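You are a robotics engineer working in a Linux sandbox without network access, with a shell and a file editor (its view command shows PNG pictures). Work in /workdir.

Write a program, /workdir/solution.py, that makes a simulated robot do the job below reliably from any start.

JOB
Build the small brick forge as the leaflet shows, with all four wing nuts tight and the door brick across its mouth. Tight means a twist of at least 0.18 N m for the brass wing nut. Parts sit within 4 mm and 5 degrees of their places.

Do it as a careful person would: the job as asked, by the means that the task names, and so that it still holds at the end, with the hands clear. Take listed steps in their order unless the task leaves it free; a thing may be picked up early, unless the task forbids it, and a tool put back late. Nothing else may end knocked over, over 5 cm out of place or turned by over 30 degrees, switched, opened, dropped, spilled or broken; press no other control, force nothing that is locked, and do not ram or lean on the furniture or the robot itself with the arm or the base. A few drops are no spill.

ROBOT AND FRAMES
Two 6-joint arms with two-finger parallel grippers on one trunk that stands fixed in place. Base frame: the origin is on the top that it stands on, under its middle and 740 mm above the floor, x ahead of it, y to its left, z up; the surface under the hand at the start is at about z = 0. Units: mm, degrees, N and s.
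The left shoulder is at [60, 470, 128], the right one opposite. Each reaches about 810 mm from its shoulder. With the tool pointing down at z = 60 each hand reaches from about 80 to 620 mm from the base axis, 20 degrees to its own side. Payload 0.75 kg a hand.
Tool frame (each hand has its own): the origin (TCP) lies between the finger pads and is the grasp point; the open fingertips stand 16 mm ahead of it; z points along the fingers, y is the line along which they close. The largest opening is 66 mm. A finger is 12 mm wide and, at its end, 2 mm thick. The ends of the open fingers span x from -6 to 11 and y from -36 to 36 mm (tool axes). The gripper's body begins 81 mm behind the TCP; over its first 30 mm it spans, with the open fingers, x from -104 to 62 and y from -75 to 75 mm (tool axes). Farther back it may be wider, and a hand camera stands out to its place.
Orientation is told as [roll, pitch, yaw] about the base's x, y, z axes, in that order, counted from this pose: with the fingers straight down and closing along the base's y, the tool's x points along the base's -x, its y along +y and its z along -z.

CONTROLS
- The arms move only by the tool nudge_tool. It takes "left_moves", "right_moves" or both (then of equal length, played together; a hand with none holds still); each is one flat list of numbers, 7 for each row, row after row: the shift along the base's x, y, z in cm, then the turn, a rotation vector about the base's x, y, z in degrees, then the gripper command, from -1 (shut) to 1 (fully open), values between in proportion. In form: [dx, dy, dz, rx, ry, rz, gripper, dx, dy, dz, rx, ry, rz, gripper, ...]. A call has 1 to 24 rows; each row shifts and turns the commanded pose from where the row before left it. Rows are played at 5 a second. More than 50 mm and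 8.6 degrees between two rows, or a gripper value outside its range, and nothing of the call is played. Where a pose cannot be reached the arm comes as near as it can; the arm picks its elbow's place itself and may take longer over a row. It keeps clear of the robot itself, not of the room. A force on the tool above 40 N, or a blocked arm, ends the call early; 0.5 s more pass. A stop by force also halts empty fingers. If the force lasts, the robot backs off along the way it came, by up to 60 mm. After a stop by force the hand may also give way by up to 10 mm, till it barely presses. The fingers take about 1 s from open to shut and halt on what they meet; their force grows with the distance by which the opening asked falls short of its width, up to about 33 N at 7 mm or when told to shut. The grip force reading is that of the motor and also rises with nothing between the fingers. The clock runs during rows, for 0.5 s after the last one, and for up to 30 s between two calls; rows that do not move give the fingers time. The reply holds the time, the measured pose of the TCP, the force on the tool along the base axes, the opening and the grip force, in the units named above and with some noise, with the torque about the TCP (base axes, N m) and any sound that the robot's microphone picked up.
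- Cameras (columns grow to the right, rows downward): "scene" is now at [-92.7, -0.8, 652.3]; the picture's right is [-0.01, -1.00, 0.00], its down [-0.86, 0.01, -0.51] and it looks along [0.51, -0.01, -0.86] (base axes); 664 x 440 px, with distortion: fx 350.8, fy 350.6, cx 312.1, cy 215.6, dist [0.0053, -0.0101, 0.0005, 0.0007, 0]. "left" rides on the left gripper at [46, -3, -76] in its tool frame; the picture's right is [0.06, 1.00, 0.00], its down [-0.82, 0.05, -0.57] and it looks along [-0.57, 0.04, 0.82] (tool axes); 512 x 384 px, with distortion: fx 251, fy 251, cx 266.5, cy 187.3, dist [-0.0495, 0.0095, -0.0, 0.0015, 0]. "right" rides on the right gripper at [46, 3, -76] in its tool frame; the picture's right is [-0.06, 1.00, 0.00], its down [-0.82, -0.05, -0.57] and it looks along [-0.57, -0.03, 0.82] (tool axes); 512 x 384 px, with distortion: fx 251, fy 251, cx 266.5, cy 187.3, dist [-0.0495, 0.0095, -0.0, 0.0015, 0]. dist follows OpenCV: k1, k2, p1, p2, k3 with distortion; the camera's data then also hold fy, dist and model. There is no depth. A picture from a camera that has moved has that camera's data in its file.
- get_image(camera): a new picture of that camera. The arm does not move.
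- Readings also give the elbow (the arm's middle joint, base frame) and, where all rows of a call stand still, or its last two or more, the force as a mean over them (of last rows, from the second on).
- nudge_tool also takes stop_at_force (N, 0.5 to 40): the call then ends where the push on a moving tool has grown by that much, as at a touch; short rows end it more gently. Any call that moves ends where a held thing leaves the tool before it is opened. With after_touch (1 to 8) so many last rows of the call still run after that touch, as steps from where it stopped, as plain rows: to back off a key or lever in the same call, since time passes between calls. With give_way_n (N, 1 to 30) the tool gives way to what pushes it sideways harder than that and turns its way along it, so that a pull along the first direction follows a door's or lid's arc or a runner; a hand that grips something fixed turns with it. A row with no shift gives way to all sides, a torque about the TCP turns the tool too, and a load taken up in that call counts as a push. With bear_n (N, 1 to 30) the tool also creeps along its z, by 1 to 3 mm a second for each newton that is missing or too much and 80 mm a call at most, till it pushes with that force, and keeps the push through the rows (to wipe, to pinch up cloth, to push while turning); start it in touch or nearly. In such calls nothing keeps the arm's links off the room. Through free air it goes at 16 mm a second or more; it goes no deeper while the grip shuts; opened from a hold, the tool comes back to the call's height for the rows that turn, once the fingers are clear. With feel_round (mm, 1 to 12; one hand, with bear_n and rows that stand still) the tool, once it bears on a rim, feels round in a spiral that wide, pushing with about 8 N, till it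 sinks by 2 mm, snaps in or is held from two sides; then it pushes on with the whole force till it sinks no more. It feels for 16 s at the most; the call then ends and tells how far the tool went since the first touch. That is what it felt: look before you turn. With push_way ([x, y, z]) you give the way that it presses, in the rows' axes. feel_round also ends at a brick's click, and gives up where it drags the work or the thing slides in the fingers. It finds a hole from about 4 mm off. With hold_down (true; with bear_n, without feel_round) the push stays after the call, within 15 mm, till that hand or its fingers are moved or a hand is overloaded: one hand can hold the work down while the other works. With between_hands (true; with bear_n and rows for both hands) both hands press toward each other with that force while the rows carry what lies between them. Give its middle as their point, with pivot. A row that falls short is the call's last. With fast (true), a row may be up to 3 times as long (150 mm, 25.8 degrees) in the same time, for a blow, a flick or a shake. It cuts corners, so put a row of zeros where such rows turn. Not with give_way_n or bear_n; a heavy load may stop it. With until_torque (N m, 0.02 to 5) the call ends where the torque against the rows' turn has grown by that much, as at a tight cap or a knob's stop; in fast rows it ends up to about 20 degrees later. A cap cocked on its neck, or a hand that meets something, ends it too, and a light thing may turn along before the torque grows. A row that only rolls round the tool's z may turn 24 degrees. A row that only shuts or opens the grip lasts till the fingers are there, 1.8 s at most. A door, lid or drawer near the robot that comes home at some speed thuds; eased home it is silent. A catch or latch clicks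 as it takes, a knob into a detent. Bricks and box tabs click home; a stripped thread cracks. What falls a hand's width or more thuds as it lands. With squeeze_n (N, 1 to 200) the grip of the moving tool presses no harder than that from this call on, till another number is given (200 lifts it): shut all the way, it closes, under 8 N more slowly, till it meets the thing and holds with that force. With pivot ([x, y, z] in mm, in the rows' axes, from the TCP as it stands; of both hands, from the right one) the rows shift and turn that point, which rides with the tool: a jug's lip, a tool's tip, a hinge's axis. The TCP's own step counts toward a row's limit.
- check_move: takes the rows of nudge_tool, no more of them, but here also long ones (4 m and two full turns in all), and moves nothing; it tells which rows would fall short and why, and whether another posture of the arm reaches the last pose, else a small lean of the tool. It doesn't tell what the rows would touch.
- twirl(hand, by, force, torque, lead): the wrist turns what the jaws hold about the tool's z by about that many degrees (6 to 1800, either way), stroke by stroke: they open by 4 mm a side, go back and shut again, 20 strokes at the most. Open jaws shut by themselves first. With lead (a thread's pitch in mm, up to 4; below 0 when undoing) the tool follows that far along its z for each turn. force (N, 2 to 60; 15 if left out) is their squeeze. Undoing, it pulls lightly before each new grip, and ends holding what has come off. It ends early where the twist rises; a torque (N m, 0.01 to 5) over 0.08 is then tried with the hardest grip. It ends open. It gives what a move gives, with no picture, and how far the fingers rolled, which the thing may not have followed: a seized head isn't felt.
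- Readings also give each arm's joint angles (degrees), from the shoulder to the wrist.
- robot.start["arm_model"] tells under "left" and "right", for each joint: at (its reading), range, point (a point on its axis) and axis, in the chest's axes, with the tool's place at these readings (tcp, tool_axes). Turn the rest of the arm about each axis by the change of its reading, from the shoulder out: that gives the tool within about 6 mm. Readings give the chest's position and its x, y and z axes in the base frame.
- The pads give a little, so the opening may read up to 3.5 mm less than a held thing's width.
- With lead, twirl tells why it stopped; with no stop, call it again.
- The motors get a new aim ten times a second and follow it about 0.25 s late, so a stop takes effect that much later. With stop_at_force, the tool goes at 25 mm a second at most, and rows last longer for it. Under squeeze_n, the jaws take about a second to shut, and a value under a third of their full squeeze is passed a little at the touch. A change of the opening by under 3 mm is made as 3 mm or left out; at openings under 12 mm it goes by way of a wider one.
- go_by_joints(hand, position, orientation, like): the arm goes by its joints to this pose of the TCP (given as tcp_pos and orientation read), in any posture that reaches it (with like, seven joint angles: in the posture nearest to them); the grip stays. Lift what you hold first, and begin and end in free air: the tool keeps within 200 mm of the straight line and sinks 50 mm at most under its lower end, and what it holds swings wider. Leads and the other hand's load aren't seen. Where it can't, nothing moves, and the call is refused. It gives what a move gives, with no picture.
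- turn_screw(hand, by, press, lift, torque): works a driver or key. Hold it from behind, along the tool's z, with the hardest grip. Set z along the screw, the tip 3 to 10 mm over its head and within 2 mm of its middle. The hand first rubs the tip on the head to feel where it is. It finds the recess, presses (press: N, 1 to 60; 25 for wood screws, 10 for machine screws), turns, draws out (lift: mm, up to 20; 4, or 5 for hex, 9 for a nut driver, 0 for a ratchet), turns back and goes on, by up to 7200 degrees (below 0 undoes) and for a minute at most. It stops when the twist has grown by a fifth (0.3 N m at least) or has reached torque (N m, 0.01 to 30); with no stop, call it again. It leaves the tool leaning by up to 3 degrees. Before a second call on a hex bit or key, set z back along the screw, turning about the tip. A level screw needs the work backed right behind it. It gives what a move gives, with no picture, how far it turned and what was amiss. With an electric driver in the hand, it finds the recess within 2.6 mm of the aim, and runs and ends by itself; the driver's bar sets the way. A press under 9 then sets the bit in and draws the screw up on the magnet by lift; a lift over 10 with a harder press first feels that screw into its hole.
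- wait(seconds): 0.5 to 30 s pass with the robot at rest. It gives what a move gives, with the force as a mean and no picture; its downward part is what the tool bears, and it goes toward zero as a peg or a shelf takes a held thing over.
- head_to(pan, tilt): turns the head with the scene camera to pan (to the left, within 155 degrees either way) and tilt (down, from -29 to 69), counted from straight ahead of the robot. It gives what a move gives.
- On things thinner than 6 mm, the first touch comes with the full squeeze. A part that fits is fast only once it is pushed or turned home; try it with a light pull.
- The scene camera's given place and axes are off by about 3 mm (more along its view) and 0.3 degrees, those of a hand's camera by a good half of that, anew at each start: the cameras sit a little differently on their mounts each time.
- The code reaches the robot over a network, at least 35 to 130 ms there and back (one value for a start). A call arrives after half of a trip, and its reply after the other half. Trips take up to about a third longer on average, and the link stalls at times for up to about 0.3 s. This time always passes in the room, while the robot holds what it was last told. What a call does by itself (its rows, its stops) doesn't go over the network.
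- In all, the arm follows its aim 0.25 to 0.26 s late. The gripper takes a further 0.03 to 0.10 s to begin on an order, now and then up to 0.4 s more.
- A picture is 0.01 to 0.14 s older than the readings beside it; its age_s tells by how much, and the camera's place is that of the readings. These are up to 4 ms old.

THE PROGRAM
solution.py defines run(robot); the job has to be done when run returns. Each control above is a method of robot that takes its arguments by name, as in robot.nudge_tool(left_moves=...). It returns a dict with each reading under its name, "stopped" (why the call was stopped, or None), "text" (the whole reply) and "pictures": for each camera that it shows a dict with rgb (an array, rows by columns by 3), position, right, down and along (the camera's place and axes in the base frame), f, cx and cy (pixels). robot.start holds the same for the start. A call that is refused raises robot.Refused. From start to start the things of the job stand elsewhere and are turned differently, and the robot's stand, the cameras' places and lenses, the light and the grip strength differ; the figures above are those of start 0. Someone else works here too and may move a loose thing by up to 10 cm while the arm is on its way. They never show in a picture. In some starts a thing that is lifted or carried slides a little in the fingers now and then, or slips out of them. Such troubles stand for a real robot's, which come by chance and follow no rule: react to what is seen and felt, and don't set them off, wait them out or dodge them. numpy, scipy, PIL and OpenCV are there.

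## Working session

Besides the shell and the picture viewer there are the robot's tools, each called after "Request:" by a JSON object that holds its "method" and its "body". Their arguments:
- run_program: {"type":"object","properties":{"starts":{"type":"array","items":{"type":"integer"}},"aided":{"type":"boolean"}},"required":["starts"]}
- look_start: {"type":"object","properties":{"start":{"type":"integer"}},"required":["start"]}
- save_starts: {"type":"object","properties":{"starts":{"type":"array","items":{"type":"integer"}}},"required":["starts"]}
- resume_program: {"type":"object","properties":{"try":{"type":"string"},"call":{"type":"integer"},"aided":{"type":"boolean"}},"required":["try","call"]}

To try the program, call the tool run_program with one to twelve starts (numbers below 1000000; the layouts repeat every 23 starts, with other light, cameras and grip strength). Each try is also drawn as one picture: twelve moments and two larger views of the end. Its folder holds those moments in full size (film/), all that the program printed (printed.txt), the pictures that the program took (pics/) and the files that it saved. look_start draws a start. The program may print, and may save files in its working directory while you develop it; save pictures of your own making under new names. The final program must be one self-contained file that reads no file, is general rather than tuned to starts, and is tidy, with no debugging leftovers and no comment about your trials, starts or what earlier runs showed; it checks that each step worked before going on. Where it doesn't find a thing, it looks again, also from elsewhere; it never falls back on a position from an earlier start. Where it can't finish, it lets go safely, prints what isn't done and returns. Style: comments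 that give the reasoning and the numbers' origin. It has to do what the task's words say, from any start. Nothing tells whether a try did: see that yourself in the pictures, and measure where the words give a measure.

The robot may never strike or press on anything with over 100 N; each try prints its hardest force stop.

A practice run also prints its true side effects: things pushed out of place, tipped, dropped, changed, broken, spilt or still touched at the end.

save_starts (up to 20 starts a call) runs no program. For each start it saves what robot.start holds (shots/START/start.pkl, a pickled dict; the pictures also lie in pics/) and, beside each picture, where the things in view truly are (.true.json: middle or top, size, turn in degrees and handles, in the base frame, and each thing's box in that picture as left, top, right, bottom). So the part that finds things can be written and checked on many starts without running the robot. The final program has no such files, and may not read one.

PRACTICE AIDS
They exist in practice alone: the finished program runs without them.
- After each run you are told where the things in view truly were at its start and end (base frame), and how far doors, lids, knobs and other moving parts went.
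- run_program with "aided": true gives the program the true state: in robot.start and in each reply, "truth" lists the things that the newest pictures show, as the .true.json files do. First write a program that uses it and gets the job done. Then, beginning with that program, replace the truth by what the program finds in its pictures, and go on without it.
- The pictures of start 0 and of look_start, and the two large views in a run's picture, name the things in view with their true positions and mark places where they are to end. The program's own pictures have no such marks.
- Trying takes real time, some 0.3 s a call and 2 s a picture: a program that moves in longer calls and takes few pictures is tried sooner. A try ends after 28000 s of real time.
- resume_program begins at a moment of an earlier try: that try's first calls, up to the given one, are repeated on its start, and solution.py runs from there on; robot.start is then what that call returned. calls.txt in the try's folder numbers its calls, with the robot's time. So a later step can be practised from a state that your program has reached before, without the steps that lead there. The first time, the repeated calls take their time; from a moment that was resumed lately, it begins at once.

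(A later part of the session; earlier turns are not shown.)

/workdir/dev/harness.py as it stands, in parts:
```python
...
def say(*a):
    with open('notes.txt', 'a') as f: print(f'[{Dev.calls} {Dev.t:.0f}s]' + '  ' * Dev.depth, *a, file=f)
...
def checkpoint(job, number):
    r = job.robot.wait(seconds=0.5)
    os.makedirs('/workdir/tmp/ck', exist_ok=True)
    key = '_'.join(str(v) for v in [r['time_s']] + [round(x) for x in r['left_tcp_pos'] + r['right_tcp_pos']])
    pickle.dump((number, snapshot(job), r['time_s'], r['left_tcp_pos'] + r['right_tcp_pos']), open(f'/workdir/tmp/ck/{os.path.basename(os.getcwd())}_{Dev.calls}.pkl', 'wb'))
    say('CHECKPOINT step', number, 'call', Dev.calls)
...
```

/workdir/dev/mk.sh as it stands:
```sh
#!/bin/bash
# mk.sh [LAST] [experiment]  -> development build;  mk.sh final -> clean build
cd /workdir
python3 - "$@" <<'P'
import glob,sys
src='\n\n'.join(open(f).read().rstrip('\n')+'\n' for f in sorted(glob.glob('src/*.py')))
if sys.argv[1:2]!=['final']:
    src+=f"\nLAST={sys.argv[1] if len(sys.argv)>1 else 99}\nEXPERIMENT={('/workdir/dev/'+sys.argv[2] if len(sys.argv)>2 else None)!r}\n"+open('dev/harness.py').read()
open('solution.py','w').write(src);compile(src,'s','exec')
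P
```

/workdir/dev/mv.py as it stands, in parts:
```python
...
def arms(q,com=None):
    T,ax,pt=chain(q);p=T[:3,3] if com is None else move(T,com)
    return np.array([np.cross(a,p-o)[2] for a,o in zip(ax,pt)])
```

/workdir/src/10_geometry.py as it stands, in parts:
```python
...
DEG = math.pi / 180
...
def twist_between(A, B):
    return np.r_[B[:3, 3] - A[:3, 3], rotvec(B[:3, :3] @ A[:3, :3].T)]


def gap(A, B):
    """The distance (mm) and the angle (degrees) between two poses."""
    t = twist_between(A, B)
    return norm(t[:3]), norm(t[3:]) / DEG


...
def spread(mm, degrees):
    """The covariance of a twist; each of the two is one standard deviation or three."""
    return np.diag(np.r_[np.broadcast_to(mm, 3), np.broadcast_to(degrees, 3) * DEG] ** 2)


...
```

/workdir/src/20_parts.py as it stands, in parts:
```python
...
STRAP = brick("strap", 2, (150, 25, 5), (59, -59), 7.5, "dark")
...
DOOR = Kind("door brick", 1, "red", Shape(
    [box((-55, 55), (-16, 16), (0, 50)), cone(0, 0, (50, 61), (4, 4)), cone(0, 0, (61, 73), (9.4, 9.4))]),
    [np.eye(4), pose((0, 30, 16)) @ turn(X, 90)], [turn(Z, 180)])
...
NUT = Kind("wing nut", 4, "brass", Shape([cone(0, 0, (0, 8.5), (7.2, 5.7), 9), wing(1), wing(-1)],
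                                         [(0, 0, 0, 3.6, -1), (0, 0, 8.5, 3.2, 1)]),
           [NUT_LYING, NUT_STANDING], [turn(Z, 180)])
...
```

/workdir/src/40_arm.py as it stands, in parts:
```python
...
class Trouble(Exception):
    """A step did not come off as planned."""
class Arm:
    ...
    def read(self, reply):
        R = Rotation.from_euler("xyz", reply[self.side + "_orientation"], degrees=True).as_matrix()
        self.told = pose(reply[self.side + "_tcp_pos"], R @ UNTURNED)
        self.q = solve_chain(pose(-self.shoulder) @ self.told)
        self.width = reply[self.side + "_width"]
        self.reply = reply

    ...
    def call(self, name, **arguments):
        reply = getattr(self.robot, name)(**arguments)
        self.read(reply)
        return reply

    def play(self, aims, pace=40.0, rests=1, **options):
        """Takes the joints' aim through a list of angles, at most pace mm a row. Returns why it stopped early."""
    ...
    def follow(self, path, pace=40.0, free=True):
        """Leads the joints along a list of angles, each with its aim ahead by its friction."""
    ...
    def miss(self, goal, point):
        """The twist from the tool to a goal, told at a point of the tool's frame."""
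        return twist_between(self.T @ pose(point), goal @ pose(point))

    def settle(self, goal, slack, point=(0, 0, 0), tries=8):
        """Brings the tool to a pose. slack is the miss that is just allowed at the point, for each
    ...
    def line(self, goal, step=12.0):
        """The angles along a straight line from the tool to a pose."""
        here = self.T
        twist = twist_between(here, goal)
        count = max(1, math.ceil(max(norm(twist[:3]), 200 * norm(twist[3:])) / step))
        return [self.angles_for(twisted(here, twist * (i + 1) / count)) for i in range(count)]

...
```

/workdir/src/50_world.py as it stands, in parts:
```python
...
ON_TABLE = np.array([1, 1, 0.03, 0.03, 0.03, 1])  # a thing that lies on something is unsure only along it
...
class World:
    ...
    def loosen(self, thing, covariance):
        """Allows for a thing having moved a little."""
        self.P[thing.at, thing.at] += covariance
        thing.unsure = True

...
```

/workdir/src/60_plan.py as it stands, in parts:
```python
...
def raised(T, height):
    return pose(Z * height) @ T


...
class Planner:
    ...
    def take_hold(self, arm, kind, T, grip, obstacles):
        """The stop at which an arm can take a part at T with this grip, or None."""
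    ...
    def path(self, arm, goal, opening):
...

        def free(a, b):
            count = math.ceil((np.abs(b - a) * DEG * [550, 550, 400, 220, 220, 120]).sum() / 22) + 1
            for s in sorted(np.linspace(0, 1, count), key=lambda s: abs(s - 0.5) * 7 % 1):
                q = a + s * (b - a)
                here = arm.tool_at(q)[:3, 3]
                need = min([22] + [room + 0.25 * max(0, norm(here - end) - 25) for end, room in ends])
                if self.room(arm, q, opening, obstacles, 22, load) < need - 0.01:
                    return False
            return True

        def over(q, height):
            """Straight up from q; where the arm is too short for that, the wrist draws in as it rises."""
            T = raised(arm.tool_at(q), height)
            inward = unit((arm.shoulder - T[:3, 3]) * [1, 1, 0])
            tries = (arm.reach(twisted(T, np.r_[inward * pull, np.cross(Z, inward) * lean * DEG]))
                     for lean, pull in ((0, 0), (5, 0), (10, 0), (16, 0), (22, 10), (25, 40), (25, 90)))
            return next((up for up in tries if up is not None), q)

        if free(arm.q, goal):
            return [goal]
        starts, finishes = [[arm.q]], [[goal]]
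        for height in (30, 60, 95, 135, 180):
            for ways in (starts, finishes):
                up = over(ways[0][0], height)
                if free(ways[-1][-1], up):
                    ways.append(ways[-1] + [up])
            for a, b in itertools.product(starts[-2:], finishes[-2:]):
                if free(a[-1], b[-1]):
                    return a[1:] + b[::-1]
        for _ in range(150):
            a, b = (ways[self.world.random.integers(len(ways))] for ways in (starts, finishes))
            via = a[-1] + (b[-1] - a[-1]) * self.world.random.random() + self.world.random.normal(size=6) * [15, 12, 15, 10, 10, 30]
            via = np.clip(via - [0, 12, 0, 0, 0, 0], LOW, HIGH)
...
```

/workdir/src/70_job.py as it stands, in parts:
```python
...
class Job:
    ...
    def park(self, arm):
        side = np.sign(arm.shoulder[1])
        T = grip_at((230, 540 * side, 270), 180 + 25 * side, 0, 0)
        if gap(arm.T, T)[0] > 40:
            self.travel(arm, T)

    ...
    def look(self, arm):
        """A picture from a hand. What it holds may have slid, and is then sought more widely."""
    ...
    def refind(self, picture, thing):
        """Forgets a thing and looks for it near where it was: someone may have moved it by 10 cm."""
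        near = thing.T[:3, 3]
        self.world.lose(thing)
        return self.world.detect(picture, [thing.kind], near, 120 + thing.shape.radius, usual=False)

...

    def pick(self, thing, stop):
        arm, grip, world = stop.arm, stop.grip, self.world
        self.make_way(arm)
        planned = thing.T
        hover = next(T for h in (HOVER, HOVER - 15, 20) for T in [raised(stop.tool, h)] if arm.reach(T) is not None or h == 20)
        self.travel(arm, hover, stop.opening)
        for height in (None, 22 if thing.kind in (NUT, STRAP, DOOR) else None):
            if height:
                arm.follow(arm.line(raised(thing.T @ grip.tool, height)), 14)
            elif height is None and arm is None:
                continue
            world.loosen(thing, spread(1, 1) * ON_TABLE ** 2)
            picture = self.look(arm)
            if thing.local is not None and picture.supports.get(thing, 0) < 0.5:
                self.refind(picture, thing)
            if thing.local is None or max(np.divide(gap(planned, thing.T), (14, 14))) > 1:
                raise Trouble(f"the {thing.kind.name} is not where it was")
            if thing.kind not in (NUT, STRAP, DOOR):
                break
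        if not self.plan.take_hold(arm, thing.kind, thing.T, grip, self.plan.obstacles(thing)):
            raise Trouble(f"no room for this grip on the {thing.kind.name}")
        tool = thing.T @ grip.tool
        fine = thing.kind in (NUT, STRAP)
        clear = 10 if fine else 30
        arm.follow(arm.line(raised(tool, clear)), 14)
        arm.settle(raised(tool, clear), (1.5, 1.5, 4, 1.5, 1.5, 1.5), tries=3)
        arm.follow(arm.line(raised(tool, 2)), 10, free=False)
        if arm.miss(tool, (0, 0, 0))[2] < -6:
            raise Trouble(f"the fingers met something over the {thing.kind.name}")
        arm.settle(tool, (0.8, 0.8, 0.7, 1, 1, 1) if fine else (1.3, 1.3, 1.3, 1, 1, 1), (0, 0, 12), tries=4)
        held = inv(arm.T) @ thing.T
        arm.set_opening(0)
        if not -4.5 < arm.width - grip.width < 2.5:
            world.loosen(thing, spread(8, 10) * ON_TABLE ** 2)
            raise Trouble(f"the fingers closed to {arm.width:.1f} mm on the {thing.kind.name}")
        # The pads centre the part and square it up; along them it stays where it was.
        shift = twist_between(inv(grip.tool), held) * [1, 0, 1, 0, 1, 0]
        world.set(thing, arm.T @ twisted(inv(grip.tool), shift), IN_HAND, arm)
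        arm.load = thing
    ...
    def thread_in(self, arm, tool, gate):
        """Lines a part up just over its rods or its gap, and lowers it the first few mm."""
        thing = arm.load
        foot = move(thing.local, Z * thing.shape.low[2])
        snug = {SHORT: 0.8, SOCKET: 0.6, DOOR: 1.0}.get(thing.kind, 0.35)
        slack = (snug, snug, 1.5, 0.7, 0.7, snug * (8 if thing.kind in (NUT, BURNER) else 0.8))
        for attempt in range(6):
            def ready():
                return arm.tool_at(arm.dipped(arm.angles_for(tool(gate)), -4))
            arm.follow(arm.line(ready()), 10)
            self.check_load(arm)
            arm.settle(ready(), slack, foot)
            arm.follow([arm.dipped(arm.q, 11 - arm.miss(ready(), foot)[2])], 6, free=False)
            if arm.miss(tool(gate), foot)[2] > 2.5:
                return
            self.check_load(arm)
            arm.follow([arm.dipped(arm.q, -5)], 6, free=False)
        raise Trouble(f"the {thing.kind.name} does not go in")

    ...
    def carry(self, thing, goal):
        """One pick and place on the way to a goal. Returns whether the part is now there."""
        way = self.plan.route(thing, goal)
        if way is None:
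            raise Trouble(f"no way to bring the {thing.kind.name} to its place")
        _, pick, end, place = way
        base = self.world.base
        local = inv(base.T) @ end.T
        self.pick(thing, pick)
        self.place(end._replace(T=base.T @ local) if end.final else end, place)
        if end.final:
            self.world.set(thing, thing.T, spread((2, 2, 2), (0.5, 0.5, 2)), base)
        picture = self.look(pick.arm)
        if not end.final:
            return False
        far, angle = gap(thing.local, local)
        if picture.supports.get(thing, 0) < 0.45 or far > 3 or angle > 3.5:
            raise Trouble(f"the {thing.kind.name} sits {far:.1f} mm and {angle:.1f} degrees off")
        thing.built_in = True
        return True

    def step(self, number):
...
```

Request:
{"method": "resume_program", "body": {"try": "009_start1", "call": 24}}

```text
start 1: the program ran to its end; ended at 454 s after 384 calls; force stops 0; side effects: none; picture: runs/013_start1/film.png
truly, at the start (base frame, mm): forge base middle [313.0, -90.0, 74.0], turned -90.0 degrees; wall brick middle [292.0, 51.0, 16.0], turned -84.0 degrees; wall brick middle [173.0, 172.0, 16.0], turned -100.0 degrees; wall brick middle [128.0, -27.0, 16.0], turned -153.0 degrees; wall brick middle [293.0, 355.0, 16.0], turned 126.0 degrees; short brick middle [492.0, 8.0, 16.0], turned 36.0 degrees; roof brick middle [62.0, -184.0, 16.0], turned -156.0 degrees; clamp strap middle [265.0, -434.0, 15.0], turned -8.0 degrees; short brick middle [485.0, 214.0, 16.0], turned -145.0 degrees; roof brick middle [585.0, -432.0, 16.0], turned -19.0 degrees; clamp strap middle [257.0, -490.0, 15.0], turned -8.0 degrees; burner brick middle [368.0, -300.0, 28.0], turned -141.0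 degrees; gas burner middle [421.0, 131.0, 74.0], turned -130.0 degrees; door brick middle [497.0, -162.0, 37.0], turned 90.0 degrees; brass wing nut middle [397.0, -540.0, 5.0], turned 104.0 degrees; brass wing nut middle [407.0, -640.0, 5.0], turned -79.0 degrees
truly, at the end (base frame, mm): forge base middle [313.0, -90.0, 74.0], turned -90.0 degrees; wall brick middle [292.0, 51.0, 16.0], turned -84.0 degrees; wall brick middle [173.0, 172.0, 16.0], turned -100.0 degrees; wall brick middle [128.0, -27.0, 16.0], turned -153.0 degrees; wall brick middle [293.0, 355.0, 16.0], turned 126.0 degrees; short brick middle [492.0, 8.0, 16.0], turned 36.0 degrees; roof brick middle [62.0, -184.0, 16.0], turned -156.0 degrees; clamp strap middle [265.0, -434.0, 15.0], turned -8.0 degrees; short brick middle [485.0, 214.0, 16.0], turned -145.0 degrees; roof brick middle [585.0, -432.0, 16.0], turned -19.0 degrees; clamp strap middle [257.0, -490.0, 15.0], turned -8.0 degrees; burner brick middle [368.0, -300.0, 28.0], turned -141.0 degrees; gas burner middle [421.0, 131.0, 74.0], turned -130.0 degrees; door brick middle [497.0, -162.0, 37.0], turned 90.0 degrees; brass wing nut middle [397.0, -540.0, 5.0], turned 104.0 degrees; brass wing nut middle [407.0, -640.0, 5.0], turned -79.0 degrees
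calls 408 time 453.6 cpu 3 done 0 troubles 0
```

```bash
cd /workdir; grep -E "RES|settle|Error|!!" runs/013_start1/notes.txt | cut -c1-200
```

```text
[29 46s] settle [ 0.3 -0.7 -0.1 -0.2  0.1 -0.1] -> [-0.15  0.12  0.08 -0.02  0.1   0.  ] 1 calls
[34 53s] settle [-2.4 -0.1 -0.3  0.2  0.2  0. ] -> [-0.03  0.32  0.01  0.26 -0.36 -0.02] 2 calls
[40 60s] settle [-2.1 -0.9 -0.1  0.2  0.  -0. ] -> [ 0.12 -0.05 -0.16  0.38 -0.45 -0.02] 3 calls
[48 69s] settle [ 1.2 -1.4 -0.2  0.1  0.   0. ] -> [ 0.11  0.16 -0.85  0.39  0.07 -0.2 ] 5 calls
[62 83s] settle [-1.5 -0.2 -0.1  0.2  0.   0.1] -> [ 0.02  0.07  1.01  0.45 -0.22 -0.2 ] 11 calls
[67 89s] settle [-0.2  0.5  1.6  0.3 -0.3 -0.1] -> [-0.12  0.34 -1.41  0.33  0.36  0.01] 2 calls
[78 100s] settle [-1.1  0.   0.   0.   0.  -0.1] -> [-0.21  0.15 -0.76  0.03 -0.2   0.09] 8 calls
[78 100s] RES 80 [(1, 0.4), (2, 0.9), (3, 0.6), (5, 0.7), (11, 0.7), (2, 1.0), (8, 0.6)]
[84 107s] settle [ 0.2  1.3  0.   0.2 -0.2 -0. ] -> [ 0.31  0.08  0.97 -0.17 -0.24  0.3 ] 3 calls
[90 114s] settle [-1.3  0.1  0.5  0.2  0.1  0.1] -> [-0.06 -0.1  -0.93  0.1   0.02 -0.01] 3 calls
[105 129s] settle [ 0.2  1.5  1.5 -0.2 -0.2  0.1] -> [ 0.41 -0.31  0.29 -0.66 -0.22 -0.01] 12 calls
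[120 145s] settle [-0.6  1.2  0.2 -0.1 -0.1 -0.2] -> [ 0.96 -0.21 -1.46 -0.45 -0.28 -0.02] 12 calls
[129 155s] settle [-1.3 -0.3  1.1 -0.   0.2 -0.2] -> [-0.27 -0.16  0.45 -0.   -0.    0.  ] 6 calls
[144 172s] settle [-1.7  1.  -0.  -0.1  0.3 -0.4] -> [-0.17  0.47 -0.08 -0.99 -0.07  0.09] 12 calls
[149 177s] settle [-2.1  0.  -0.3  0.1  0.3  0.3] -> [-0.14  0.28 -0.09  0.32 -0.04 -0.2 ] 2 calls
[149 177s] RES 50 [(3, 1.0), (3, 0.6), (12, 1.2), (12, 2.7), (6, 0.8), (12, 1.4), (2, 0.8)]
[154 183s] settle [-1.1 -1.2  0.5  0.2  0.2 -0.2] -> [-0.27  0.16  0.18  0.6   0.11 -0.19] 2 calls
[165 196s] settle [ 0.4 -3.   0.1  0.1 -0.1 -0.4] -> [ 0.09 -0.31 -0.93  0.67  0.22 -0.1 ] 8 calls
[169 202s] settle [-1.5 -0.6  0.3 -0.2  0.2  0.2] -> [-0.13  0.33 -0.28  0.01  0.01 -0.2 ] 1 calls
[184 218s] settle [-0.9 -0.4  0.2 -0.1  0.1 -0.2] -> [ 0.51  0.23 -0.97  0.28  0.16 -0.1 ] 12 calls
[191 226s] settle [ 0.8 -0.1 -0.5  0.  -0.1 -0.3] -> [0.25 0.15 0.22 0.09 0.01 0.2 ] 4 calls
[199 234s] settle [-1.  -1.4  1.4 -0.3 -0.2  0.2] -> [-0.15  0.18  0.67  0.14 -0.18 -0.01] 5 calls
[214 250s] settle [-2.9  1.3  1.   0.4  0.3  0. ] -> [-0.29  0.71 -0.73  0.13 -0.08 -0.01] 12 calls
[214 250s] RES 35 [(2, 0.9), (8, 1.0), (1, 0.9), (12, 1.4), (4, 0.7), (5, 0.5), (12, 2.0)]
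[229 266s] settle [ 0.7  0.2 -2.  -0.2 -0.1 -0.2] -> [ 0.    0.61  0.38  0.11 -0.49  0.06] 12 calls
[244 281s] settle [ 3.8  0.6  3.1 -0.  -0.6  0.1] -> [-0.63 -1.14 -0.32 -0.48  0.83 -0.14] 12 calls
[259 297s] settle [ 1.3  0.1 -1.   0.2 -0.1 -0. ] -> [-1.74  0.8  -0.09 -0.39  0.43  0.22] 12 calls
[274 312s] settle [ 3.5 -1.9 -4.4 -0.   0.6 -0.4] -> [1.33 0.24 1.57 0.68 0.53 0.08] 12 calls
[289 328s] settle [-1.7  0.2 -0.6 -0.2  0.6 -0.1] -> [ 0.49 -0.16  0.02 -0.23 -0.46  0.47] 12 calls
[304 344s] settle [-0.5 -1.  -1.5 -0.1  0.7 -0.1] -> [-0.69 -0.4  -0.39  0.25  0.76 -0.15] 12 calls
[312 354s] settle [ 1.6 -0.8 -0.6 -0.3 -0.3 -0.4] -> [ 0.28 -0.14 -0.53 -0.23  0.17 -0.19] 5 calls
[312 354s] RES 26 [(12, 1.7), (12, 3.3), (12, 5.0), (12, 3.8), (12, 1.6), (12, 2.0), (5, 0.8)]
[327 369s] settle [ 1.9 -1.2 -2.4  0.1 -0.1 -0.1] -> [ 2.11  0.3  -7.32  0.38  0.37  0.05] 12 calls
[342 385s] settle [-0.7  2.1 -2.5  0.   0.5 -0.2] -> [ 2.07  0.82 -8.26 -0.44  0.43 -0.18] 12 calls
[354 397s] settle [  3.8  -0.2 -11.8  -0.2   1.4   0.3] -> [-0.21  0.13  0.67  0.47  0.59  0.09] 9 calls
[369 413s] settle [ 1.7  1.5 -1.3  0.3 -0.3  0.1] -> [-0.28 -0.03 -0.54 -0.2   0.07 -0.21] 12 calls
[382 426s] settle [ 0.7  0.  -5.3  0.   0.9 -0.4] -> [-0.02 -0.06  0.7   0.29  0.06 -0.07] 10 calls
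[393 437s] settle [ 1.3 -1.5 -7.9 -0.5  1.5  0.3] -> [-0.21  0.06 -0.11  0.21  0.45 -0.05] 8 calls
[408 454s] settle [-0.7  1.  -3.5 -0.1  0.6  0.3] -> [ 0.7  -0.75  1.27 -0.31 -0.57  0.26] 12 calls
[408 454s] RES 21 [(12, 6.0), (12, 5.9), (9, 0.8), (12, 0.8), (10, 0.5), (8, 0.6), (12, 2.1)]
```

```bash
cd /workdir; cat > dev/e1.py <<'E'
def experiment(job):
    w=job.world;arm=w.arms[1];rng=np.random.default_rng(1)
    job.park(arm)
    for q3,q2 in ((55,20),(28,35)):
        q0=np.array([0,q2,q3,0,min(118,180-q2-q3),0.])
        arm.follow([q0+[0,-8,12,0,0,0]],42);arm.follow([q0],10);arm.play([],rests=8)
        for axis,st in ((0,.5),(1,.5),(2,2.)):
            T0=arm.told.copy();out=[]
            for k in [-1]*8+[1]*12+[-1]*4:
                row=[0.]*6+[1];row[axis]=k*st/10
                arm.call('nudge_tool',right_moves=row+[0,0,0,0,0,0,1])
                out.append(twist_between(T0,arm.told)/[1,1,1,DEG,DEG,DEG])
            out=np.array(out);say('RES',q3,axis)
            for i in (0,1,2,3,4): say('RES   ',' '.join(f'{v:5.1f}' for v in out[:,i]))
E
dev/mk.sh 99 e1.py
```

```text
(no output)
```

Request:
{"method": "resume_program", "body": {"try": "009_start1", "call": 24}}

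```text
start 1: the program ran to its end; ended at 193 s after 151 calls; force stops 0; side effects: none; picture: runs/014_start1/film.png
truly, at the start (base frame, mm): forge base middle [313.0, -90.0, 74.0], turned -90.0 degrees; wall brick middle [292.0, 51.0, 16.0], turned -84.0 degrees; wall brick middle [173.0, 172.0, 16.0], turned -100.0 degrees; wall brick middle [128.0, -27.0, 16.0], turned -153.0 degrees; wall brick middle [293.0, 355.0, 16.0], turned 126.0 degrees; short brick middle [492.0, 8.0, 16.0], turned 36.0 degrees; roof brick middle [62.0, -184.0, 16.0], turned -156.0 degrees; clamp strap middle [265.0, -434.0, 15.0], turned -8.0 degrees; short brick middle [485.0, 214.0, 16.0], turned -145.0 degrees; roof brick middle [585.0, -432.0, 16.0], turned -19.0 degrees; clamp strap middle [257.0, -490.0, 15.0], turned -8.0 degrees; burner brick middle [368.0, -300.0, 28.0], turned -141.0 degrees; gas burner middle [421.0, 131.0, 74.0], turned -130.0 degrees; door brick middle [497.0, -162.0, 37.0], turned 90.0 degrees; brass wing nut middle [397.0, -540.0, 5.0], turned 104.0 degrees; brass wing nut middle [407.0, -640.0, 5.0], turned -79.0 degrees
truly, at the end (base frame, mm): forge base middle [313.0, -90.0, 74.0], turned -90.0 degrees; wall brick middle [292.0, 51.0, 16.0], turned -84.0 degrees; wall brick middle [173.0, 172.0, 16.0], turned -100.0 degrees; wall brick middle [128.0, -27.0, 16.0], turned -153.0 degrees; wall brick middle [293.0, 355.0, 16.0], turned 126.0 degrees; short brick middle [492.0, 8.0, 16.0], turned 36.0 degrees; roof brick middle [62.0, -184.0, 16.0], turned -156.0 degrees; clamp strap middle [265.0, -434.0, 15.0], turned -8.0 degrees; short brick middle [485.0, 214.0, 16.0], turned -145.0 degrees; roof brick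 middle [585.0, -432.0, 16.0], turned -19.0 degrees; clamp strap middle [257.0, -490.0, 15.0], turned -8.0 degrees; burner brick middle [368.0, -300.0, 28.0], turned -141.0 degrees; gas burner middle [421.0, 131.0, 74.0], turned -130.0 degrees; door brick middle [497.0, -162.0, 37.0], turned 90.0 degrees; brass wing nut middle [397.0, -540.0, 5.0], turned 104.0 degrees; brass wing nut middle [407.0, -640.0, 5.0], turned -79.0 degrees
calls 175 time 193.0 cpu 1 done 0 troubles 0
```

```bash
cd /workdir; grep -E "RES|settle|Error|!!" runs/014_start1/notes.txt | cut -c1-200
```

```text
[52 70s] RES 55 0
[52 70s] RES      0.0  -0.2  -0.3  -0.3  -0.8  -1.1  -1.6  -1.7  -1.7  -1.7  -1.7  -1.3  -1.2  -1.2  -0.7  -0.1   0.1   0.2   1.6   1.7   1.6   1.7   1.6   1.6
[52 70s] RES      0.4   0.8   0.8   0.9   0.8   0.8   0.8   0.9   0.9   0.9   0.9   0.8   0.8   0.8   0.5   0.8   0.8   0.8   0.8   0.8   0.8   0.9   0.9   0.9
[52 70s] RES     -0.1  -0.5  -0.5  -0.6  -1.5  -2.9  -4.1  -4.1  -4.1  -4.0  -3.9  -3.3  -3.0  -2.9  -2.0   0.2  -0.2  -0.2  -0.4  -0.3  -0.3  -0.2  -0.3  -0.3
[52 70s] RES     -0.0  -0.0  -0.0  -0.0   0.0   0.0  -0.1  -0.1  -0.1  -0.1  -0.1  -0.1  -0.1  -0.1  -0.1  -0.1  -0.1  -0.1  -0.1  -0.1  -0.1  -0.1  -0.1  -0.1
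[52 70s] RES     -0.0  -0.0  -0.0  -0.0   0.2   0.5   0.6   0.6   0.6   0.6   0.6   0.5   0.4   0.4   0.2   0.0   0.0   0.0   0.0  -0.1   0.0  -0.1   0.0   0.0
[76 94s] RES 55 1
[76 94s] RES      0.0   0.0   0.0  -0.1  -0.1  -0.1  -0.3  -0.4  -0.4  -0.4  -0.5  -0.4  -0.4  -0.5  -0.3  -0.5  -0.6  -0.7  -0.7  -0.8  -0.8  -0.8  -0.1  -0.1
[76 94s] RES      0.0   0.0   0.0   0.0   0.0  -0.1  -1.0  -1.8  -1.8  -1.8  -1.8  -1.8  -1.5  -1.5  -1.0  -0.7  -0.5   1.2   1.3   1.3   1.3   1.4   1.2   1.2
[76 94s] RES     -0.1  -0.2  -0.2  -0.3  -0.4  -0.4  -0.3  -0.6  -0.7  -0.8  -0.9  -0.9  -0.9  -1.0  -0.8  -1.2  -1.4  -1.2  -1.3  -1.3  -1.4  -1.4  -2.8  -2.9
[76 94s] RES      0.0   0.0   0.0   0.0   0.0   0.0   0.0   0.0   0.0   0.0   0.0   0.0   0.0   0.0   0.0   0.0   0.0   0.0   0.0   0.0   0.0   0.0   0.0   0.0
[76 94s] RES      0.0   0.0   0.0   0.0   0.0   0.0   0.0   0.1   0.1   0.1   0.1   0.1   0.1   0.1   0.1   0.2   0.2   0.2   0.2   0.2   0.2   0.2   0.1   0.2
[100 117s] RES 55 2
[100 117s] RES     -0.1   0.3   0.3   0.2   0.4   0.5   1.2   1.2   1.0   0.3   0.1   0.1  -0.3  -0.3  -0.8  -1.1  -1.0  -1.1  -1.4  -1.9  -1.9  -1.4  -0.6  -0.8
[100 117s] RES      0.0   0.0  -0.1  -0.1   0.0   0.0  -0.1   0.0   0.0   0.0  -0.1  -0.3  -0.1  -0.2  -0.1  -0.1  -0.3  -0.3  -0.1  -0.2  -0.2  -0.2  -0.4  -0.2
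[100 117s] RES     -2.3  -3.6  -8.7 -10.5 -13.7 -16.7 -17.3 -20.4 -20.2 -19.6 -16.9 -13.3  -9.5  -6.8  -4.6  -3.3   1.5   5.1   8.0  10.4  10.4   8.8   5.5   1.7
[100 117s] RES      0.0   0.0   0.0   0.0   0.0   0.0   0.0   0.0   0.0   0.0   0.0   0.0   0.0   0.0   0.0   0.0  -0.0  -0.0  -0.0  -0.0  -0.0  -0.0  -0.0  -0.0
[100 117s] RES      0.0   0.0   0.3   0.4   0.5   0.6   0.4   0.5   0.6   0.7   0.6   0.4   0.3   0.2   0.1   0.1  -0.2  -0.4  -0.5  -0.5  -0.5  -0.5  -0.5  -0.2
[127 146s] RES 28 0
[127 146s] RES     -0.3  -0.4  -0.4  -0.7  -1.3  -1.6  -1.6  -1.8  -1.4  -1.5  -1.4  -1.0  -0.9  -0.9  -0.2  -0.2   0.2   0.2   1.0   1.6   1.2   1.2   1.3   0.9
[127 146s] RES      0.0   0.0   0.0   0.0  -0.1   0.1   0.1  -0.2  -0.2  -0.1  -0.1   0.0  -0.1  -0.1   0.0   0.0   0.0   0.0   0.1  -0.2  -0.2  -0.3  -0.3  -0.2
[127 146s] RES     -1.2  -1.4  -1.6  -3.1  -3.6  -8.1  -8.0  -9.1  -8.6  -8.5  -8.3  -5.9  -5.5  -5.4  -2.0  -2.1  -1.7  -1.7  -1.2  -0.8  -1.1  -1.2  -1.2  -1.4
[127 146s] RES     -0.0  -0.0  -0.0  -0.0  -0.0   0.0   0.0   0.0   0.0   0.0   0.0   0.0   0.0   0.0   0.0   0.0   0.0   0.0  -0.0  -0.0  -0.0  -0.0  -0.0  -0.0
[127 146s] RES      0.1   0.1   0.1   0.4   0.5   0.9   0.9   1.1   1.0   1.0   1.0   0.7   0.6   0.6   0.1   0.1   0.1   0.1  -0.0  -0.0  -0.0  -0.0  -0.0  -0.0
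[151 169s] RES 28 1
[151 169s] RES      0.1   0.1   0.1   0.1   0.0   0.0  -0.5  -0.5  -0.4  -0.4  -0.4  -0.5  -0.8  -0.6  -0.5  -0.5  -0.5  -0.3  -0.3  -0.3  -0.3  -0.1  -0.1   0.0
[151 169s] RES      0.0   0.0   0.0   0.0  -0.9  -1.0  -1.6  -1.7  -1.7  -1.7  -1.8  -2.0  -2.0  -2.0  -1.7  -1.5  -1.5  -0.1   0.0   0.0   0.0   0.1   0.1   0.1
[151 169s] RES      0.0   0.0  -0.1  -0.1  -0.3  -0.4  -1.4  -1.4  -1.5  -1.5  -1.5  -2.2  -2.5  -2.4  -2.4  -2.4  -2.4  -2.2  -2.2  -2.2  -2.2  -2.1  -2.1  -1.9
[151 169s] RES      0.0   0.0   0.0   0.0   0.0   0.0   0.0   0.0   0.0   0.0   0.0   0.0   0.0   0.0   0.0   0.0   0.0   0.0   0.0   0.0   0.0   0.0   0.0   0.0
[151 169s] RES      0.0   0.0   0.1   0.1   0.1   0.1   0.2   0.3   0.3   0.3   0.3   0.4   0.4   0.4   0.4   0.4   0.4   0.4   0.4   0.4   0.4   0.4   0.3   0.3
[175 193s] RES 28 2
[175 193s] RES     -0.1   0.0   0.4   1.0   1.1   1.5   1.5   1.1   1.3   0.9   0.8  -0.2  -0.5  -0.7  -1.3  -0.6  -0.9  -1.1  -0.2  -0.1  -0.1  -1.4  -1.9  -1.3
[175 193s] RES      0.1   0.1   0.2   0.0   0.2   0.1   0.0   0.1   0.1   0.0   0.2   0.1   0.3   0.3   0.0   0.1   0.1   0.0   0.2   0.2   0.0   0.2   0.2   0.0
[175 193s] RES     -1.9  -3.3  -9.6 -12.5 -15.9 -17.9 -22.5 -24.1 -23.8 -21.2 -16.4 -12.4  -9.5  -4.2  -0.3   2.1   3.1   4.7   9.0   5.3   2.3   2.3   3.4   2.4
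[175 193s] RES      0.0   0.0   0.0   0.0   0.0   0.0   0.0   0.0   0.0   0.0   0.0   0.0   0.0   0.0  -0.0  -0.0  -0.0  -0.0  -0.0   0.0   0.0   0.0   0.0  -0.0
[175 193s] RES      0.0   0.1   0.5   0.6   0.8   0.8   1.0   1.1   1.0   1.0   0.6   0.5   0.4   0.0  -0.1  -0.2  -0.2  -0.2  -0.6   0.6   0.6   0.4   0.0  -0.2
```

```bash
cd /workdir; python3 - <<'E'
s=open('src/60_plan.py').read()
s=s.replace('''        def free(a, b):
''','''        def free(a, b, most=22):
''')
s=s.replace("need = min([22] + [room","need = min([most] + [room")
s=s.replace('''            for ways in (starts, finishes):
                up = over(ways[0][0], height)
                if free(ways[-1][-1], up):''','''            for ways, (_, room) in zip((starts, finishes), ends):
                up = over(ways[0][0], height)
                if free(ways[-1][-1], up, min(room, 10)):''')
open('src/60_plan.py','w').write(s)
s=open('src/70_job.py').read()
a=s.index("        for height in (None, 22 if");b=s.index("        if not self.plan.take_hold(arm, thing.kind, thing.T, grip")
s=s[:a]+'''        self.verify(arm, thing, planned)
        if thing.kind in (NUT, STRAP, DOOR):  # small or thin: worth a closer look
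            arm.follow(arm.line(raised(thing.T @ grip.tool, 22)), 14)
            self.verify(arm, thing, planned)
'''+s[b:]
s=s.replace('''    def pick(self, thing, stop):''','''    def verify(self, arm, thing, planned):
        """Looks at a part that is about to be taken, which has to be near where the plan had it."""
        self.world.loosen(thing, spread(1, 1) * ON_TABLE ** 2)
        picture = self.look(arm)
        if thing.local is not None and picture.supports.get(thing, 0) < 0.5:
            self.refind(picture, thing)
        if thing.local is None or max(gap(planned, thing.T)) > 14:
            raise Trouble(f"the {thing.kind.name} is not where it was")

    def pick(self, thing, stop):''')
s=s.replace('''        if arm.miss(tool, (0, 0, 0))[2] < -6:
            raise Trouble(f"the fingers met something over the {thing.kind.name}")
        arm.settle(tool, (0.8, 0.8, 0.7, 1, 1, 1) if fine else (1.3, 1.3, 1.3, 1, 1, 1), (0, 0, 12), tries=4)
''','''        if arm.miss(tool, (0, 0, 0))[2] < -10:
            raise Trouble(f"the fingers met something over the {thing.kind.name}")
        if arm.settle(tool, (0.9, 0.9, 0.8, 1, 1, 1) if fine else (1.5, 1.5, 1.5, 1, 1, 1), (0, 0, 12), tries=5) > 3:
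            raise Trouble(f"the fingers do not get down round the {thing.kind.name}")
''')
s=s.replace("get(thing.kind, 0.35)","get(thing.kind, 0.45)").replace("for attempt in range(6):","for attempt in range(10):")
open('src/70_job.py','w').write(s)
E
grep -n "verify" src/70_job.py | head; dev/mk.sh 10
```

```text
154:    def verify(self, arm, thing, planned):
169:        self.verify(arm, thing, planned)
172:            self.verify(arm, thing, planned)
```

Request:
{"method": "run_program", "body": {"starts": [1,7]}}

```text
start 1: the program ran to its end; ended at 526 s after 338 calls; force stops 0; side effects: none; picture: runs/015_start1/film.png
truly, at the start (base frame, mm): forge base middle [313.0, -90.0, 74.0], turned -90.0 degrees; wall brick middle [292.0, 51.0, 16.0], turned -84.0 degrees; wall brick middle [173.0, 172.0, 16.0], turned -100.0 degrees; wall brick middle [128.0, -27.0, 16.0], turned -153.0 degrees; wall brick middle [293.0, 355.0, 16.0], turned 126.0 degrees; short brick middle [492.0, 8.0, 16.0], turned 36.0 degrees; roof brick middle [62.0, -184.0, 16.0], turned -156.0 degrees; clamp strap middle [265.0, -434.0, 15.0], turned -8.0 degrees; short brick middle [485.0, 214.0, 16.0], turned -145.0 degrees; roof brick middle [585.0, -432.0, 16.0], turned -19.0 degrees; clamp strap middle [257.0, -490.0, 15.0], turned -8.0 degrees; burner brick middle [368.0, -300.0, 28.0], turned -141.0 degrees; gas burner middle [421.0, 131.0, 74.0], turned -130.0 degrees; door brick middle [497.0, -162.0, 37.0], turned 90.0 degrees; brass wing nut middle [397.0, -540.0, 5.0], turned 104.0 degrees; brass wing nut middle [407.0, -640.0, 5.0], turned -79.0 degrees
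truly, at the end (base frame, mm): forge base middle [314.0, -90.0, 74.0], turned -90.0 degrees; wall brick middle [336.0, -30.0, 54.0], turned 90.0 degrees; wall brick middle [336.0, -31.0, 86.0], turned 90.0 degrees; wall brick middle [335.0, -150.0, 54.0], turned 90.0 degrees; wall brick middle [334.0, -150.0, 86.0], turned 90.0 degrees; short brick middle [392.0, -91.0, 54.0], turned 90.0 degrees; roof brick middle [385.0, -91.0, 118.0], turned 90.0 degrees; clamp strap middle [386.0, -89.0, 137.0], turned 90.0 degrees; short brick middle [392.0, -93.0, 86.0], turned -90.0 degrees; roof brick middle [285.0, -90.0, 118.0], turned 90.0 degrees; clamp strap middle [284.0, -89.0, 137.0], turned 90.0 degrees; burner brick middle [368.0, -300.0, 28.0], turned -141.0 degrees; gas burner middle [421.0, 131.0, 74.0], turned -130.0 degrees; door brick middle [497.0, -162.0, 37.0], turned 90.0 degrees; brass wing nut middle [397.0, -540.0, 5.0], turned 104.0 degrees; brass wing nut middle [407.0, -640.0, 5.0], turned -79.0 degrees
calls 338 time 526.1 cpu 29 done 10 troubles 0

start 7: the program ran to its end; ended at 420 s after 264 calls; force stops 0; side effects: none; picture: runs/015_start7/film.png
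truly, at the start (base frame, mm): forge base middle [313.0, 26.0, 74.0], turned -89.0 degrees; wall brick middle [142.0, 12.0, 16.0], turned -14.0 degrees; wall brick middle [230.0, 191.0, 16.0], turned -67.0 degrees; wall brick middle [192.0, 329.0, 16.0], turned -92.0 degrees; wall brick middle [333.0, 492.0, 16.0], turned -172.0 degrees; short brick middle [362.0, 203.0, 16.0], turned 124.0 degrees; roof brick middle [200.0, -189.0, 16.0], turned 95.0 degrees; clamp strap middle [351.0, -349.0, 15.0], turned -7.0 degrees; short brick middle [614.0, 332.0, 16.0], turned -113.0 degrees; roof brick middle [377.0, -223.0, 16.0], turned -42.0 degrees; clamp strap middle [344.0, -404.0, 15.0], turned -7.0 degrees; burner brick middle [532.0, -426.0, 28.0], turned 176.0 degrees; gas burner middle [468.0, 154.0, 74.0], turned -21.0 degrees; door brick middle [484.0, 250.0, 37.0], turned 172.0 degrees; brass wing nut middle [184.0, -388.0, 5.0], turned 139.0 degrees; brass wing nut middle [392.0, -458.0, 5.0], turned 173.0 degrees
truly, at the end (base frame, mm): forge base middle [313.0, 26.0, 74.0], turned -89.0 degrees; wall brick middle [335.0, -32.0, 54.0], turned 91.0 degrees; wall brick middle [333.0, 86.0, 54.0], turned 91.0 degrees; wall brick middle [334.0, 86.0, 86.0], turned 91.0 degrees; wall brick middle [335.0, -33.0, 86.0], turned 91.0 degrees; short brick middle [391.0, 28.0, 54.0], turned -89.0 degrees; roof brick middle [284.0, 27.0, 118.0], turned -89.0 degrees; clamp strap middle [385.0, 27.0, 137.0], turned 91.0 degrees; short brick middle [392.0, 28.0, 86.0], turned -89.0 degrees; roof brick middle [384.0, 27.0, 118.0], turned 91.0 degrees; clamp strap middle [344.0, -404.0, 15.0], turned -7.0 degrees; burner brick middle [532.0, -426.0, 28.0], turned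 176.0 degrees; gas burner middle [468.0, 154.0, 74.0], turned -21.0 degrees; door brick middle [484.0, 250.0, 37.0], turned 172.0 degrees; brass wing nut middle [184.0, -388.0, 5.0], turned 139.0 degrees; brass wing nut middle [392.0, -458.0, 5.0], turned 173.0 degrees
un
    Dev.job = job = Job(robot); job.build()
                                ~~~~~~~~~^^
  File "solution.py", line 1652, in build
    self.step(number)
    ~~~~~~~~~^^^^^^^^
  File "solution.py", line 1700, in <lambda>
    f = getattr(cls, name); setattr(cls, name, lambda self, *a, **k: h(f, self, *a, **k))
                                                                     ~^^^^^^^^^^^^^^^^^^
  File "solution.py", line 1735, in _
    return f(job, number)
  File "solution.py", line 1690, in g
    try: return f(self, *a, **k)
                ~^^^^^^^^^^^^^^^
  File "solution.py", line 1638, in step
    raise Trouble(f"gave up on the {kind.name}")
<run_path>.Trouble: gave up on the strap

calls 264 time 419.7 cpu 32 done 8 troubles 13
```

```bash
cd /workdir; awk '/CHECKPOINT step 8/{p=1} p' runs/015_start7/notes.txt | cut -c1-250 | head -75; grep CHECK runs/015_start1/notes.txt | tail -3
```

```text
[228 375s] CHECKPOINT step 8 call 228
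[228 375s] step 8
[228 375s]   carry strap@[ 353.5 -349.3   14.5]/173 Goal(<[387.6  27.6 136.6] y91 t0> True)
[228 375s]     route [2.925,Stop(right <[ 331.9 -346.5   26.5] y173 t163> o45 d0),Goal(<[387.6  27.6 136.6] y-89 t0> True),Stop(right <[388.    5.8 148.6] y-89 t163> o34 d5)] cpu 0.2
[228 375s]     pick strap@[ 353.5 -349.3   14.5]/173 Stop(right <[ 331.9 -346.5   26.5] y173 t163> o45 d0)
[229 380s]       follow 2 42  lag [ 0.7 -0.2 -0.2] at [ 331.2 -346.3   76.7] q3 135 F [6.1, 4.3, -1.2] w 45.5
[229 380s]       verify right strap@[ 353.5 -349.3   14.5]/173 <[ 353.5 -349.3   14.5] y173 t0>
[230 380s]         look right corr [ 0.4 -0.   0.2] 0.1 burner:0.86 strap:0.87 strap:0.95 cpu 0.1
[231 381s]       follow 3 14  lag [1.2 0.7 2.1] at [ 330.5 -346.8   46.4] q3 138 F [0.2, 0.0, 4.0] w 45.5
[231 381s]       verify right strap@[ 353.3 -348.9   14.5]/173 <[ 353.5 -349.3   14.5] y173 t0>
[232 381s]         look right corr [-0.  0.  0.] 0.1 burner:0.83 strap:0.88 strap:0.95 cpu 0.1
[233 383s]       follow 1 14  lag [ 0.6 -0.1 -0.2] at [ 331.2 -345.8   36.7] q3 138 F [0.9, 0.4, 4.9] w 45.5
[233 383s]       settle [ 0.6 -0.1 -0.2  0.  -0.3  0.1] -> [ 0.64 -0.07 -0.16  0.03 -0.33  0.15] 0 calls
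[234 384s]       follow 1 10 contact lag [-0.   1.   0.8] at [ 331.9 -346.9   27.7] q3 139 F [0.2, -0.1, 3.6] w 45.5
[236 386s]       settle [-0.1  1.  -1.2  0.1  0.3 -0.3] -> [ 0.67 -0.46 -0.78 -0.63 -0.14 -0.16] 2 calls
[237 387s]       opening (0,) 24.4 33.2
[238 389s]       follow 3 14  lag [0.1 0.1 0.5] at [ 331.1 -345.6   57. ] q3 137 F [1.5, -0.3, -8.1] w 24.4
[239 389s]       look right corr [ 0.  -0.1  0.1] 0.1 burner:0.81 strap:0.92 strap*:0.93(0.2,0.8) cpu 0.1
[239 389s]     place Goal(<[387.6  27.6 136.6] y-89 t0> True) Stop(right <[388.    5.8 148.6] y-89 t163> o34 d5)
[240 394s]       follow 2 30  lag [ 1.4 -2.2  5.6] at [386.7   7.4 175.9] q3 41 F [13.4, 17.8, 2.5] w 24.4
[241 394s]       look right corr [ 0.1  0.1 -0.4] 0.1 roof b:0.85 roof b:1.00 wall b:0.38 wall b:0.33 strap*:0.92(1.6,2.7) cpu 0.2
[241 394s]       thread_in right . 13.93899305111401
[242 396s]         follow 2 10  lag [-3.4  1.6  0.9] at [391.3   2.9 167.2] q3 51 F [12.5, 15.9, 0.8] w 24.4
[243 396s]         look right corr [-0.  -0.1 -0.2] 0.0 roof b:0.92 roof b:0.97 wall b:0.32 strap*:0.86 cpu 0.1
[248 401s]         settle [-3.4  1.5  1.3 -0.  -0.1  0.1] -> [ 0.05  0.34  0.76  0.25 -0.14  0.29] 5 calls
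[249 402s]         follow 1 6 contact lag [-0.3  0.2 -5.4] at [388.5   4.3 162.8] q3 52 F [-1.5, -0.6, 2.8] w 24.4
[250 402s]         look right corr [ 0.2 -0.   0. ] 0.0 roof b:0.74 roof b:0.96 wall b:0.46 strap*:0.85 cpu 0.2
[251 404s]         follow 1 6 contact lag [-0.9  0.5  0.2] at [389.4   3.6 167.6] q3 52 F [9.3, 10.6, -2.6] w 24.4
[252 406s]         follow 1 10  lag [-1.1 -0.   0.6] at [388.9   4.3 167.6] q3 52 F [-3.1, -4.0, -3.7] w 24.4
[253 406s]         look right corr [ 0.1 -0.   0.1] 0.0 roof b:0.89 roof b:0.97 wall b:0.38 wall b:0.17 strap*:0.89 cpu 0.2
[258 411s]         settle [-1.3 -0.1  0.4 -0.3  0.4  0. ] -> [-0.28 -0.11  1.32 -0.31 -0.07  0.18] 5 calls
[259 413s]         follow 1 6 contact lag [ 0.3 -0.2  2. ] at [388.2   4.8 155.1] q3 53 F [-4.9, -5.1, -0.9] w 24.4
[260 414s]       follow 1 9 contact lag [ 0.1 -0.4  1.1] at [388.    4.8 154.2] q3 54 F [11.8, 14.3, 2.6] w 24.4
[261 416s]       follow 1 9 contact lag [ 0.1 -0.  -1.9] at [388.    4.9 154.2] q3 54 F [-8.9, -11.8, -0.3] w 24.4
[261 416s]       let_go right 34.0 <[387.6  27.6 136.6] y-89 t0>
[262 418s]         opening (np.float64(34.0),) 34.2 0.1
[263 420s]       follow 4 14  lag [ 0.1 -0.2 -0.9] at [388.8   4.5 200.3] q3 44 F [-10.2, -12.0, -5.1] w 34.2
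[264 420s]     look right corr [-0.1  0.1  0.2] 0.0 roof b:0.70 roof b:0.98 wall b:0.17 wall b:0.60 door b:1.00 base:0.88 strap:0.98(3.2,0.2) cpu 0.1
[264 420s]     TROUBLE the strap sits 3.2 mm and 0.2 degrees off
[264 420s]   recover the strap sits 3.2 mm and 0.2 degrees off
[264 420s]   carry strap@[388.   30.2 134.7]/-89 Goal(<[387.6  27.6 136.6] y91 t0> True)
[264 420s]     route None cpu 0.4
[264 420s]     TROUBLE no way to bring the strap to its place
[264 420s]   recover no way to bring the strap to its place
[264 420s]   carry strap@[388.   30.2 134.7]/-89 Goal(<[387.6  27.6 136.6] y91 t0> True)
[264 420s]     route None cpu 0.4
[264 420s]     TROUBLE no way to bring the strap to its place
[264 420s]   recover no way to bring the strap to its place
[264 420s]   carry strap@[388.   30.2 134.7]/-89 Goal(<[387.6  27.6 136.6] y91 t0> True)
[264 420s]     route None cpu 0.4
[264 420s]     TROUBLE no way to bring the strap to its place
[264 420s]   recover no way to bring the strap to its place
[264 420s]   carry strap@[388.   30.2 134.7]/-89 Goal(<[387.6  27.6 136.6] y91 t0> True)
[264 420s]     route None cpu 0.4
[264 420s]     TROUBLE no way to bring the strap to its place
[264 420s]   recover no way to bring the strap to its place
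[264 420s]   carry strap@[388.   30.2 134.7]/-89 Goal(<[387.6  27.6 136.6] y91 t0> True)
[264 420s]     route None cpu 0.4
[264 420s]     TROUBLE no way to bring the strap to its place
[264 420s]   recover no way to bring the strap to its place
[264 420s]   carry strap@[388.   30.2 134.7]/-89 Goal(<[387.6  27.6 136.6] y91 t0> True)
[264 420s]     route None cpu 0.4
[264 420s]     TROUBLE no way to bring the strap to its place
[264 420s]   recover no way to bring the strap to its place
[264 420s]   carry strap@[388.   30.2 134.7]/-89 Goal(<[387.6  27.6 136.6] y91 t0> True)
[264 420s]     route None cpu 0.4
[264 420s]     TROUBLE no way to bring the strap to its place
[264 420s]   recover no way to bring the strap to its place
[264 420s]   carry strap@[388.   30.2 134.7]/-89 Goal(<[387.6  27.6 136.6] y91 t0> True)
[264 420s]     route None cpu 0.4
[264 420s]     TROUBLE no way to bring the strap to its place
[264 420s]   recover no way to bring the strap to its place
[264 420s]   carry strap@[388.   30.2 134.7]/-89 Goal(<[387.6  27.6 136.6] y91 t0> True)
[264 420s]     route None cpu 0.4
[264 420s]     TROUBLE no way to bring the strap to its place
[284 457s] CHECKPOINT step 8 call 284
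[313 494s] CHECKPOINT step 9 call 313
[338 526s] CHECKPOINT step 10 call 338
```

View /workdir/runs/015_start1/film.png

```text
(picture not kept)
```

```bash
cd /workdir; python3 - <<'E'
s=open('src/70_job.py').read()
s=s.replace('''        picture = self.look(pick.arm)
        if not end.final:
            return False
''','''        if not end.final:
            thing.sketchy = thing.kind is NUT
            return False
        picture = self.look(pick.arm)
''')
open('src/70_job.py','w').write(s)
E
cat > dev/e1.py <<'E'
def experiment(job):
    def stop(arm,tool,gate):
        checkpoint(job,10);raise SystemExit
    job.thread_in=stop
    job.step(10)
E
dev/mk.sh 99 e1.py
```

```text
(no output)
```

Request:
{"method": "resume_program", "body": {"try": "015_start1", "call": 338}}

```text
start 1: the program ran to its end; ended at 587 s after 36 calls; force stops 0; side effects: bf nut is still touched; picture: runs/016_start1/film.png
truly, at the start (base frame, mm): forge base middle [313.0, -90.0, 74.0], turned -90.0 degrees; wall brick middle [292.0, 51.0, 16.0], turned -84.0 degrees; wall brick middle [173.0, 172.0, 16.0], turned -100.0 degrees; wall brick middle [128.0, -27.0, 16.0], turned -153.0 degrees; wall brick middle [293.0, 355.0, 16.0], turned 126.0 degrees; short brick middle [492.0, 8.0, 16.0], turned 36.0 degrees; roof brick middle [62.0, -184.0, 16.0], turned -156.0 degrees; clamp strap middle [265.0, -434.0, 15.0], turned -8.0 degrees; short brick middle [485.0, 214.0, 16.0], turned -145.0 degrees; roof brick middle [585.0, -432.0, 16.0], turned -19.0 degrees; clamp strap middle [257.0, -490.0, 15.0], turned -8.0 degrees; burner brick middle [368.0, -300.0, 28.0], turned -141.0 degrees; gas burner middle [421.0, 131.0, 74.0], turned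 -130.0 degrees; door brick middle [497.0, -162.0, 37.0], turned 90.0 degrees; brass wing nut middle [397.0, -540.0, 5.0], turned 104.0 degrees; brass wing nut middle [407.0, -640.0, 5.0], turned -79.0 degrees
truly, at the end (base frame, mm): forge base middle [314.0, -90.0, 74.0], turned -90.0 degrees; wall brick middle [336.0, -30.0, 54.0], turned 90.0 degrees; wall brick middle [336.0, -31.0, 86.0], turned 90.0 degrees; wall brick middle [335.0, -150.0, 54.0], turned 90.0 degrees; wall brick middle [334.0, -150.0, 86.0], turned 90.0 degrees; short brick middle [392.0, -91.0, 54.0], turned 90.0 degrees; roof brick middle [385.0, -91.0, 118.0], turned 90.0 degrees; clamp strap middle [386.0, -89.0, 137.0], turned 90.0 degrees; short brick middle [392.0, -93.0, 86.0], turned -90.0 degrees; roof brick middle [285.0, -90.0, 118.0], turned 90.0 degrees; clamp strap middle [284.0, -89.0, 137.0], turned 90.0 degrees; burner brick middle [368.0, -300.0, 28.0], turned -141.0 degrees; gas burner middle [421.0, 131.0, 74.0], turned -130.0 degrees; door brick middle [497.0, -162.0, 37.0], turned 90.0 degrees; brass wing nut middle [375.0, -431.0, 5.0], turned -120.0 degrees; brass wing nut middle [387.0, -33.0, 163.0], turned -29.0 degrees
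calls 374 time 587.3 cpu 6 done 10 troubles 0
```

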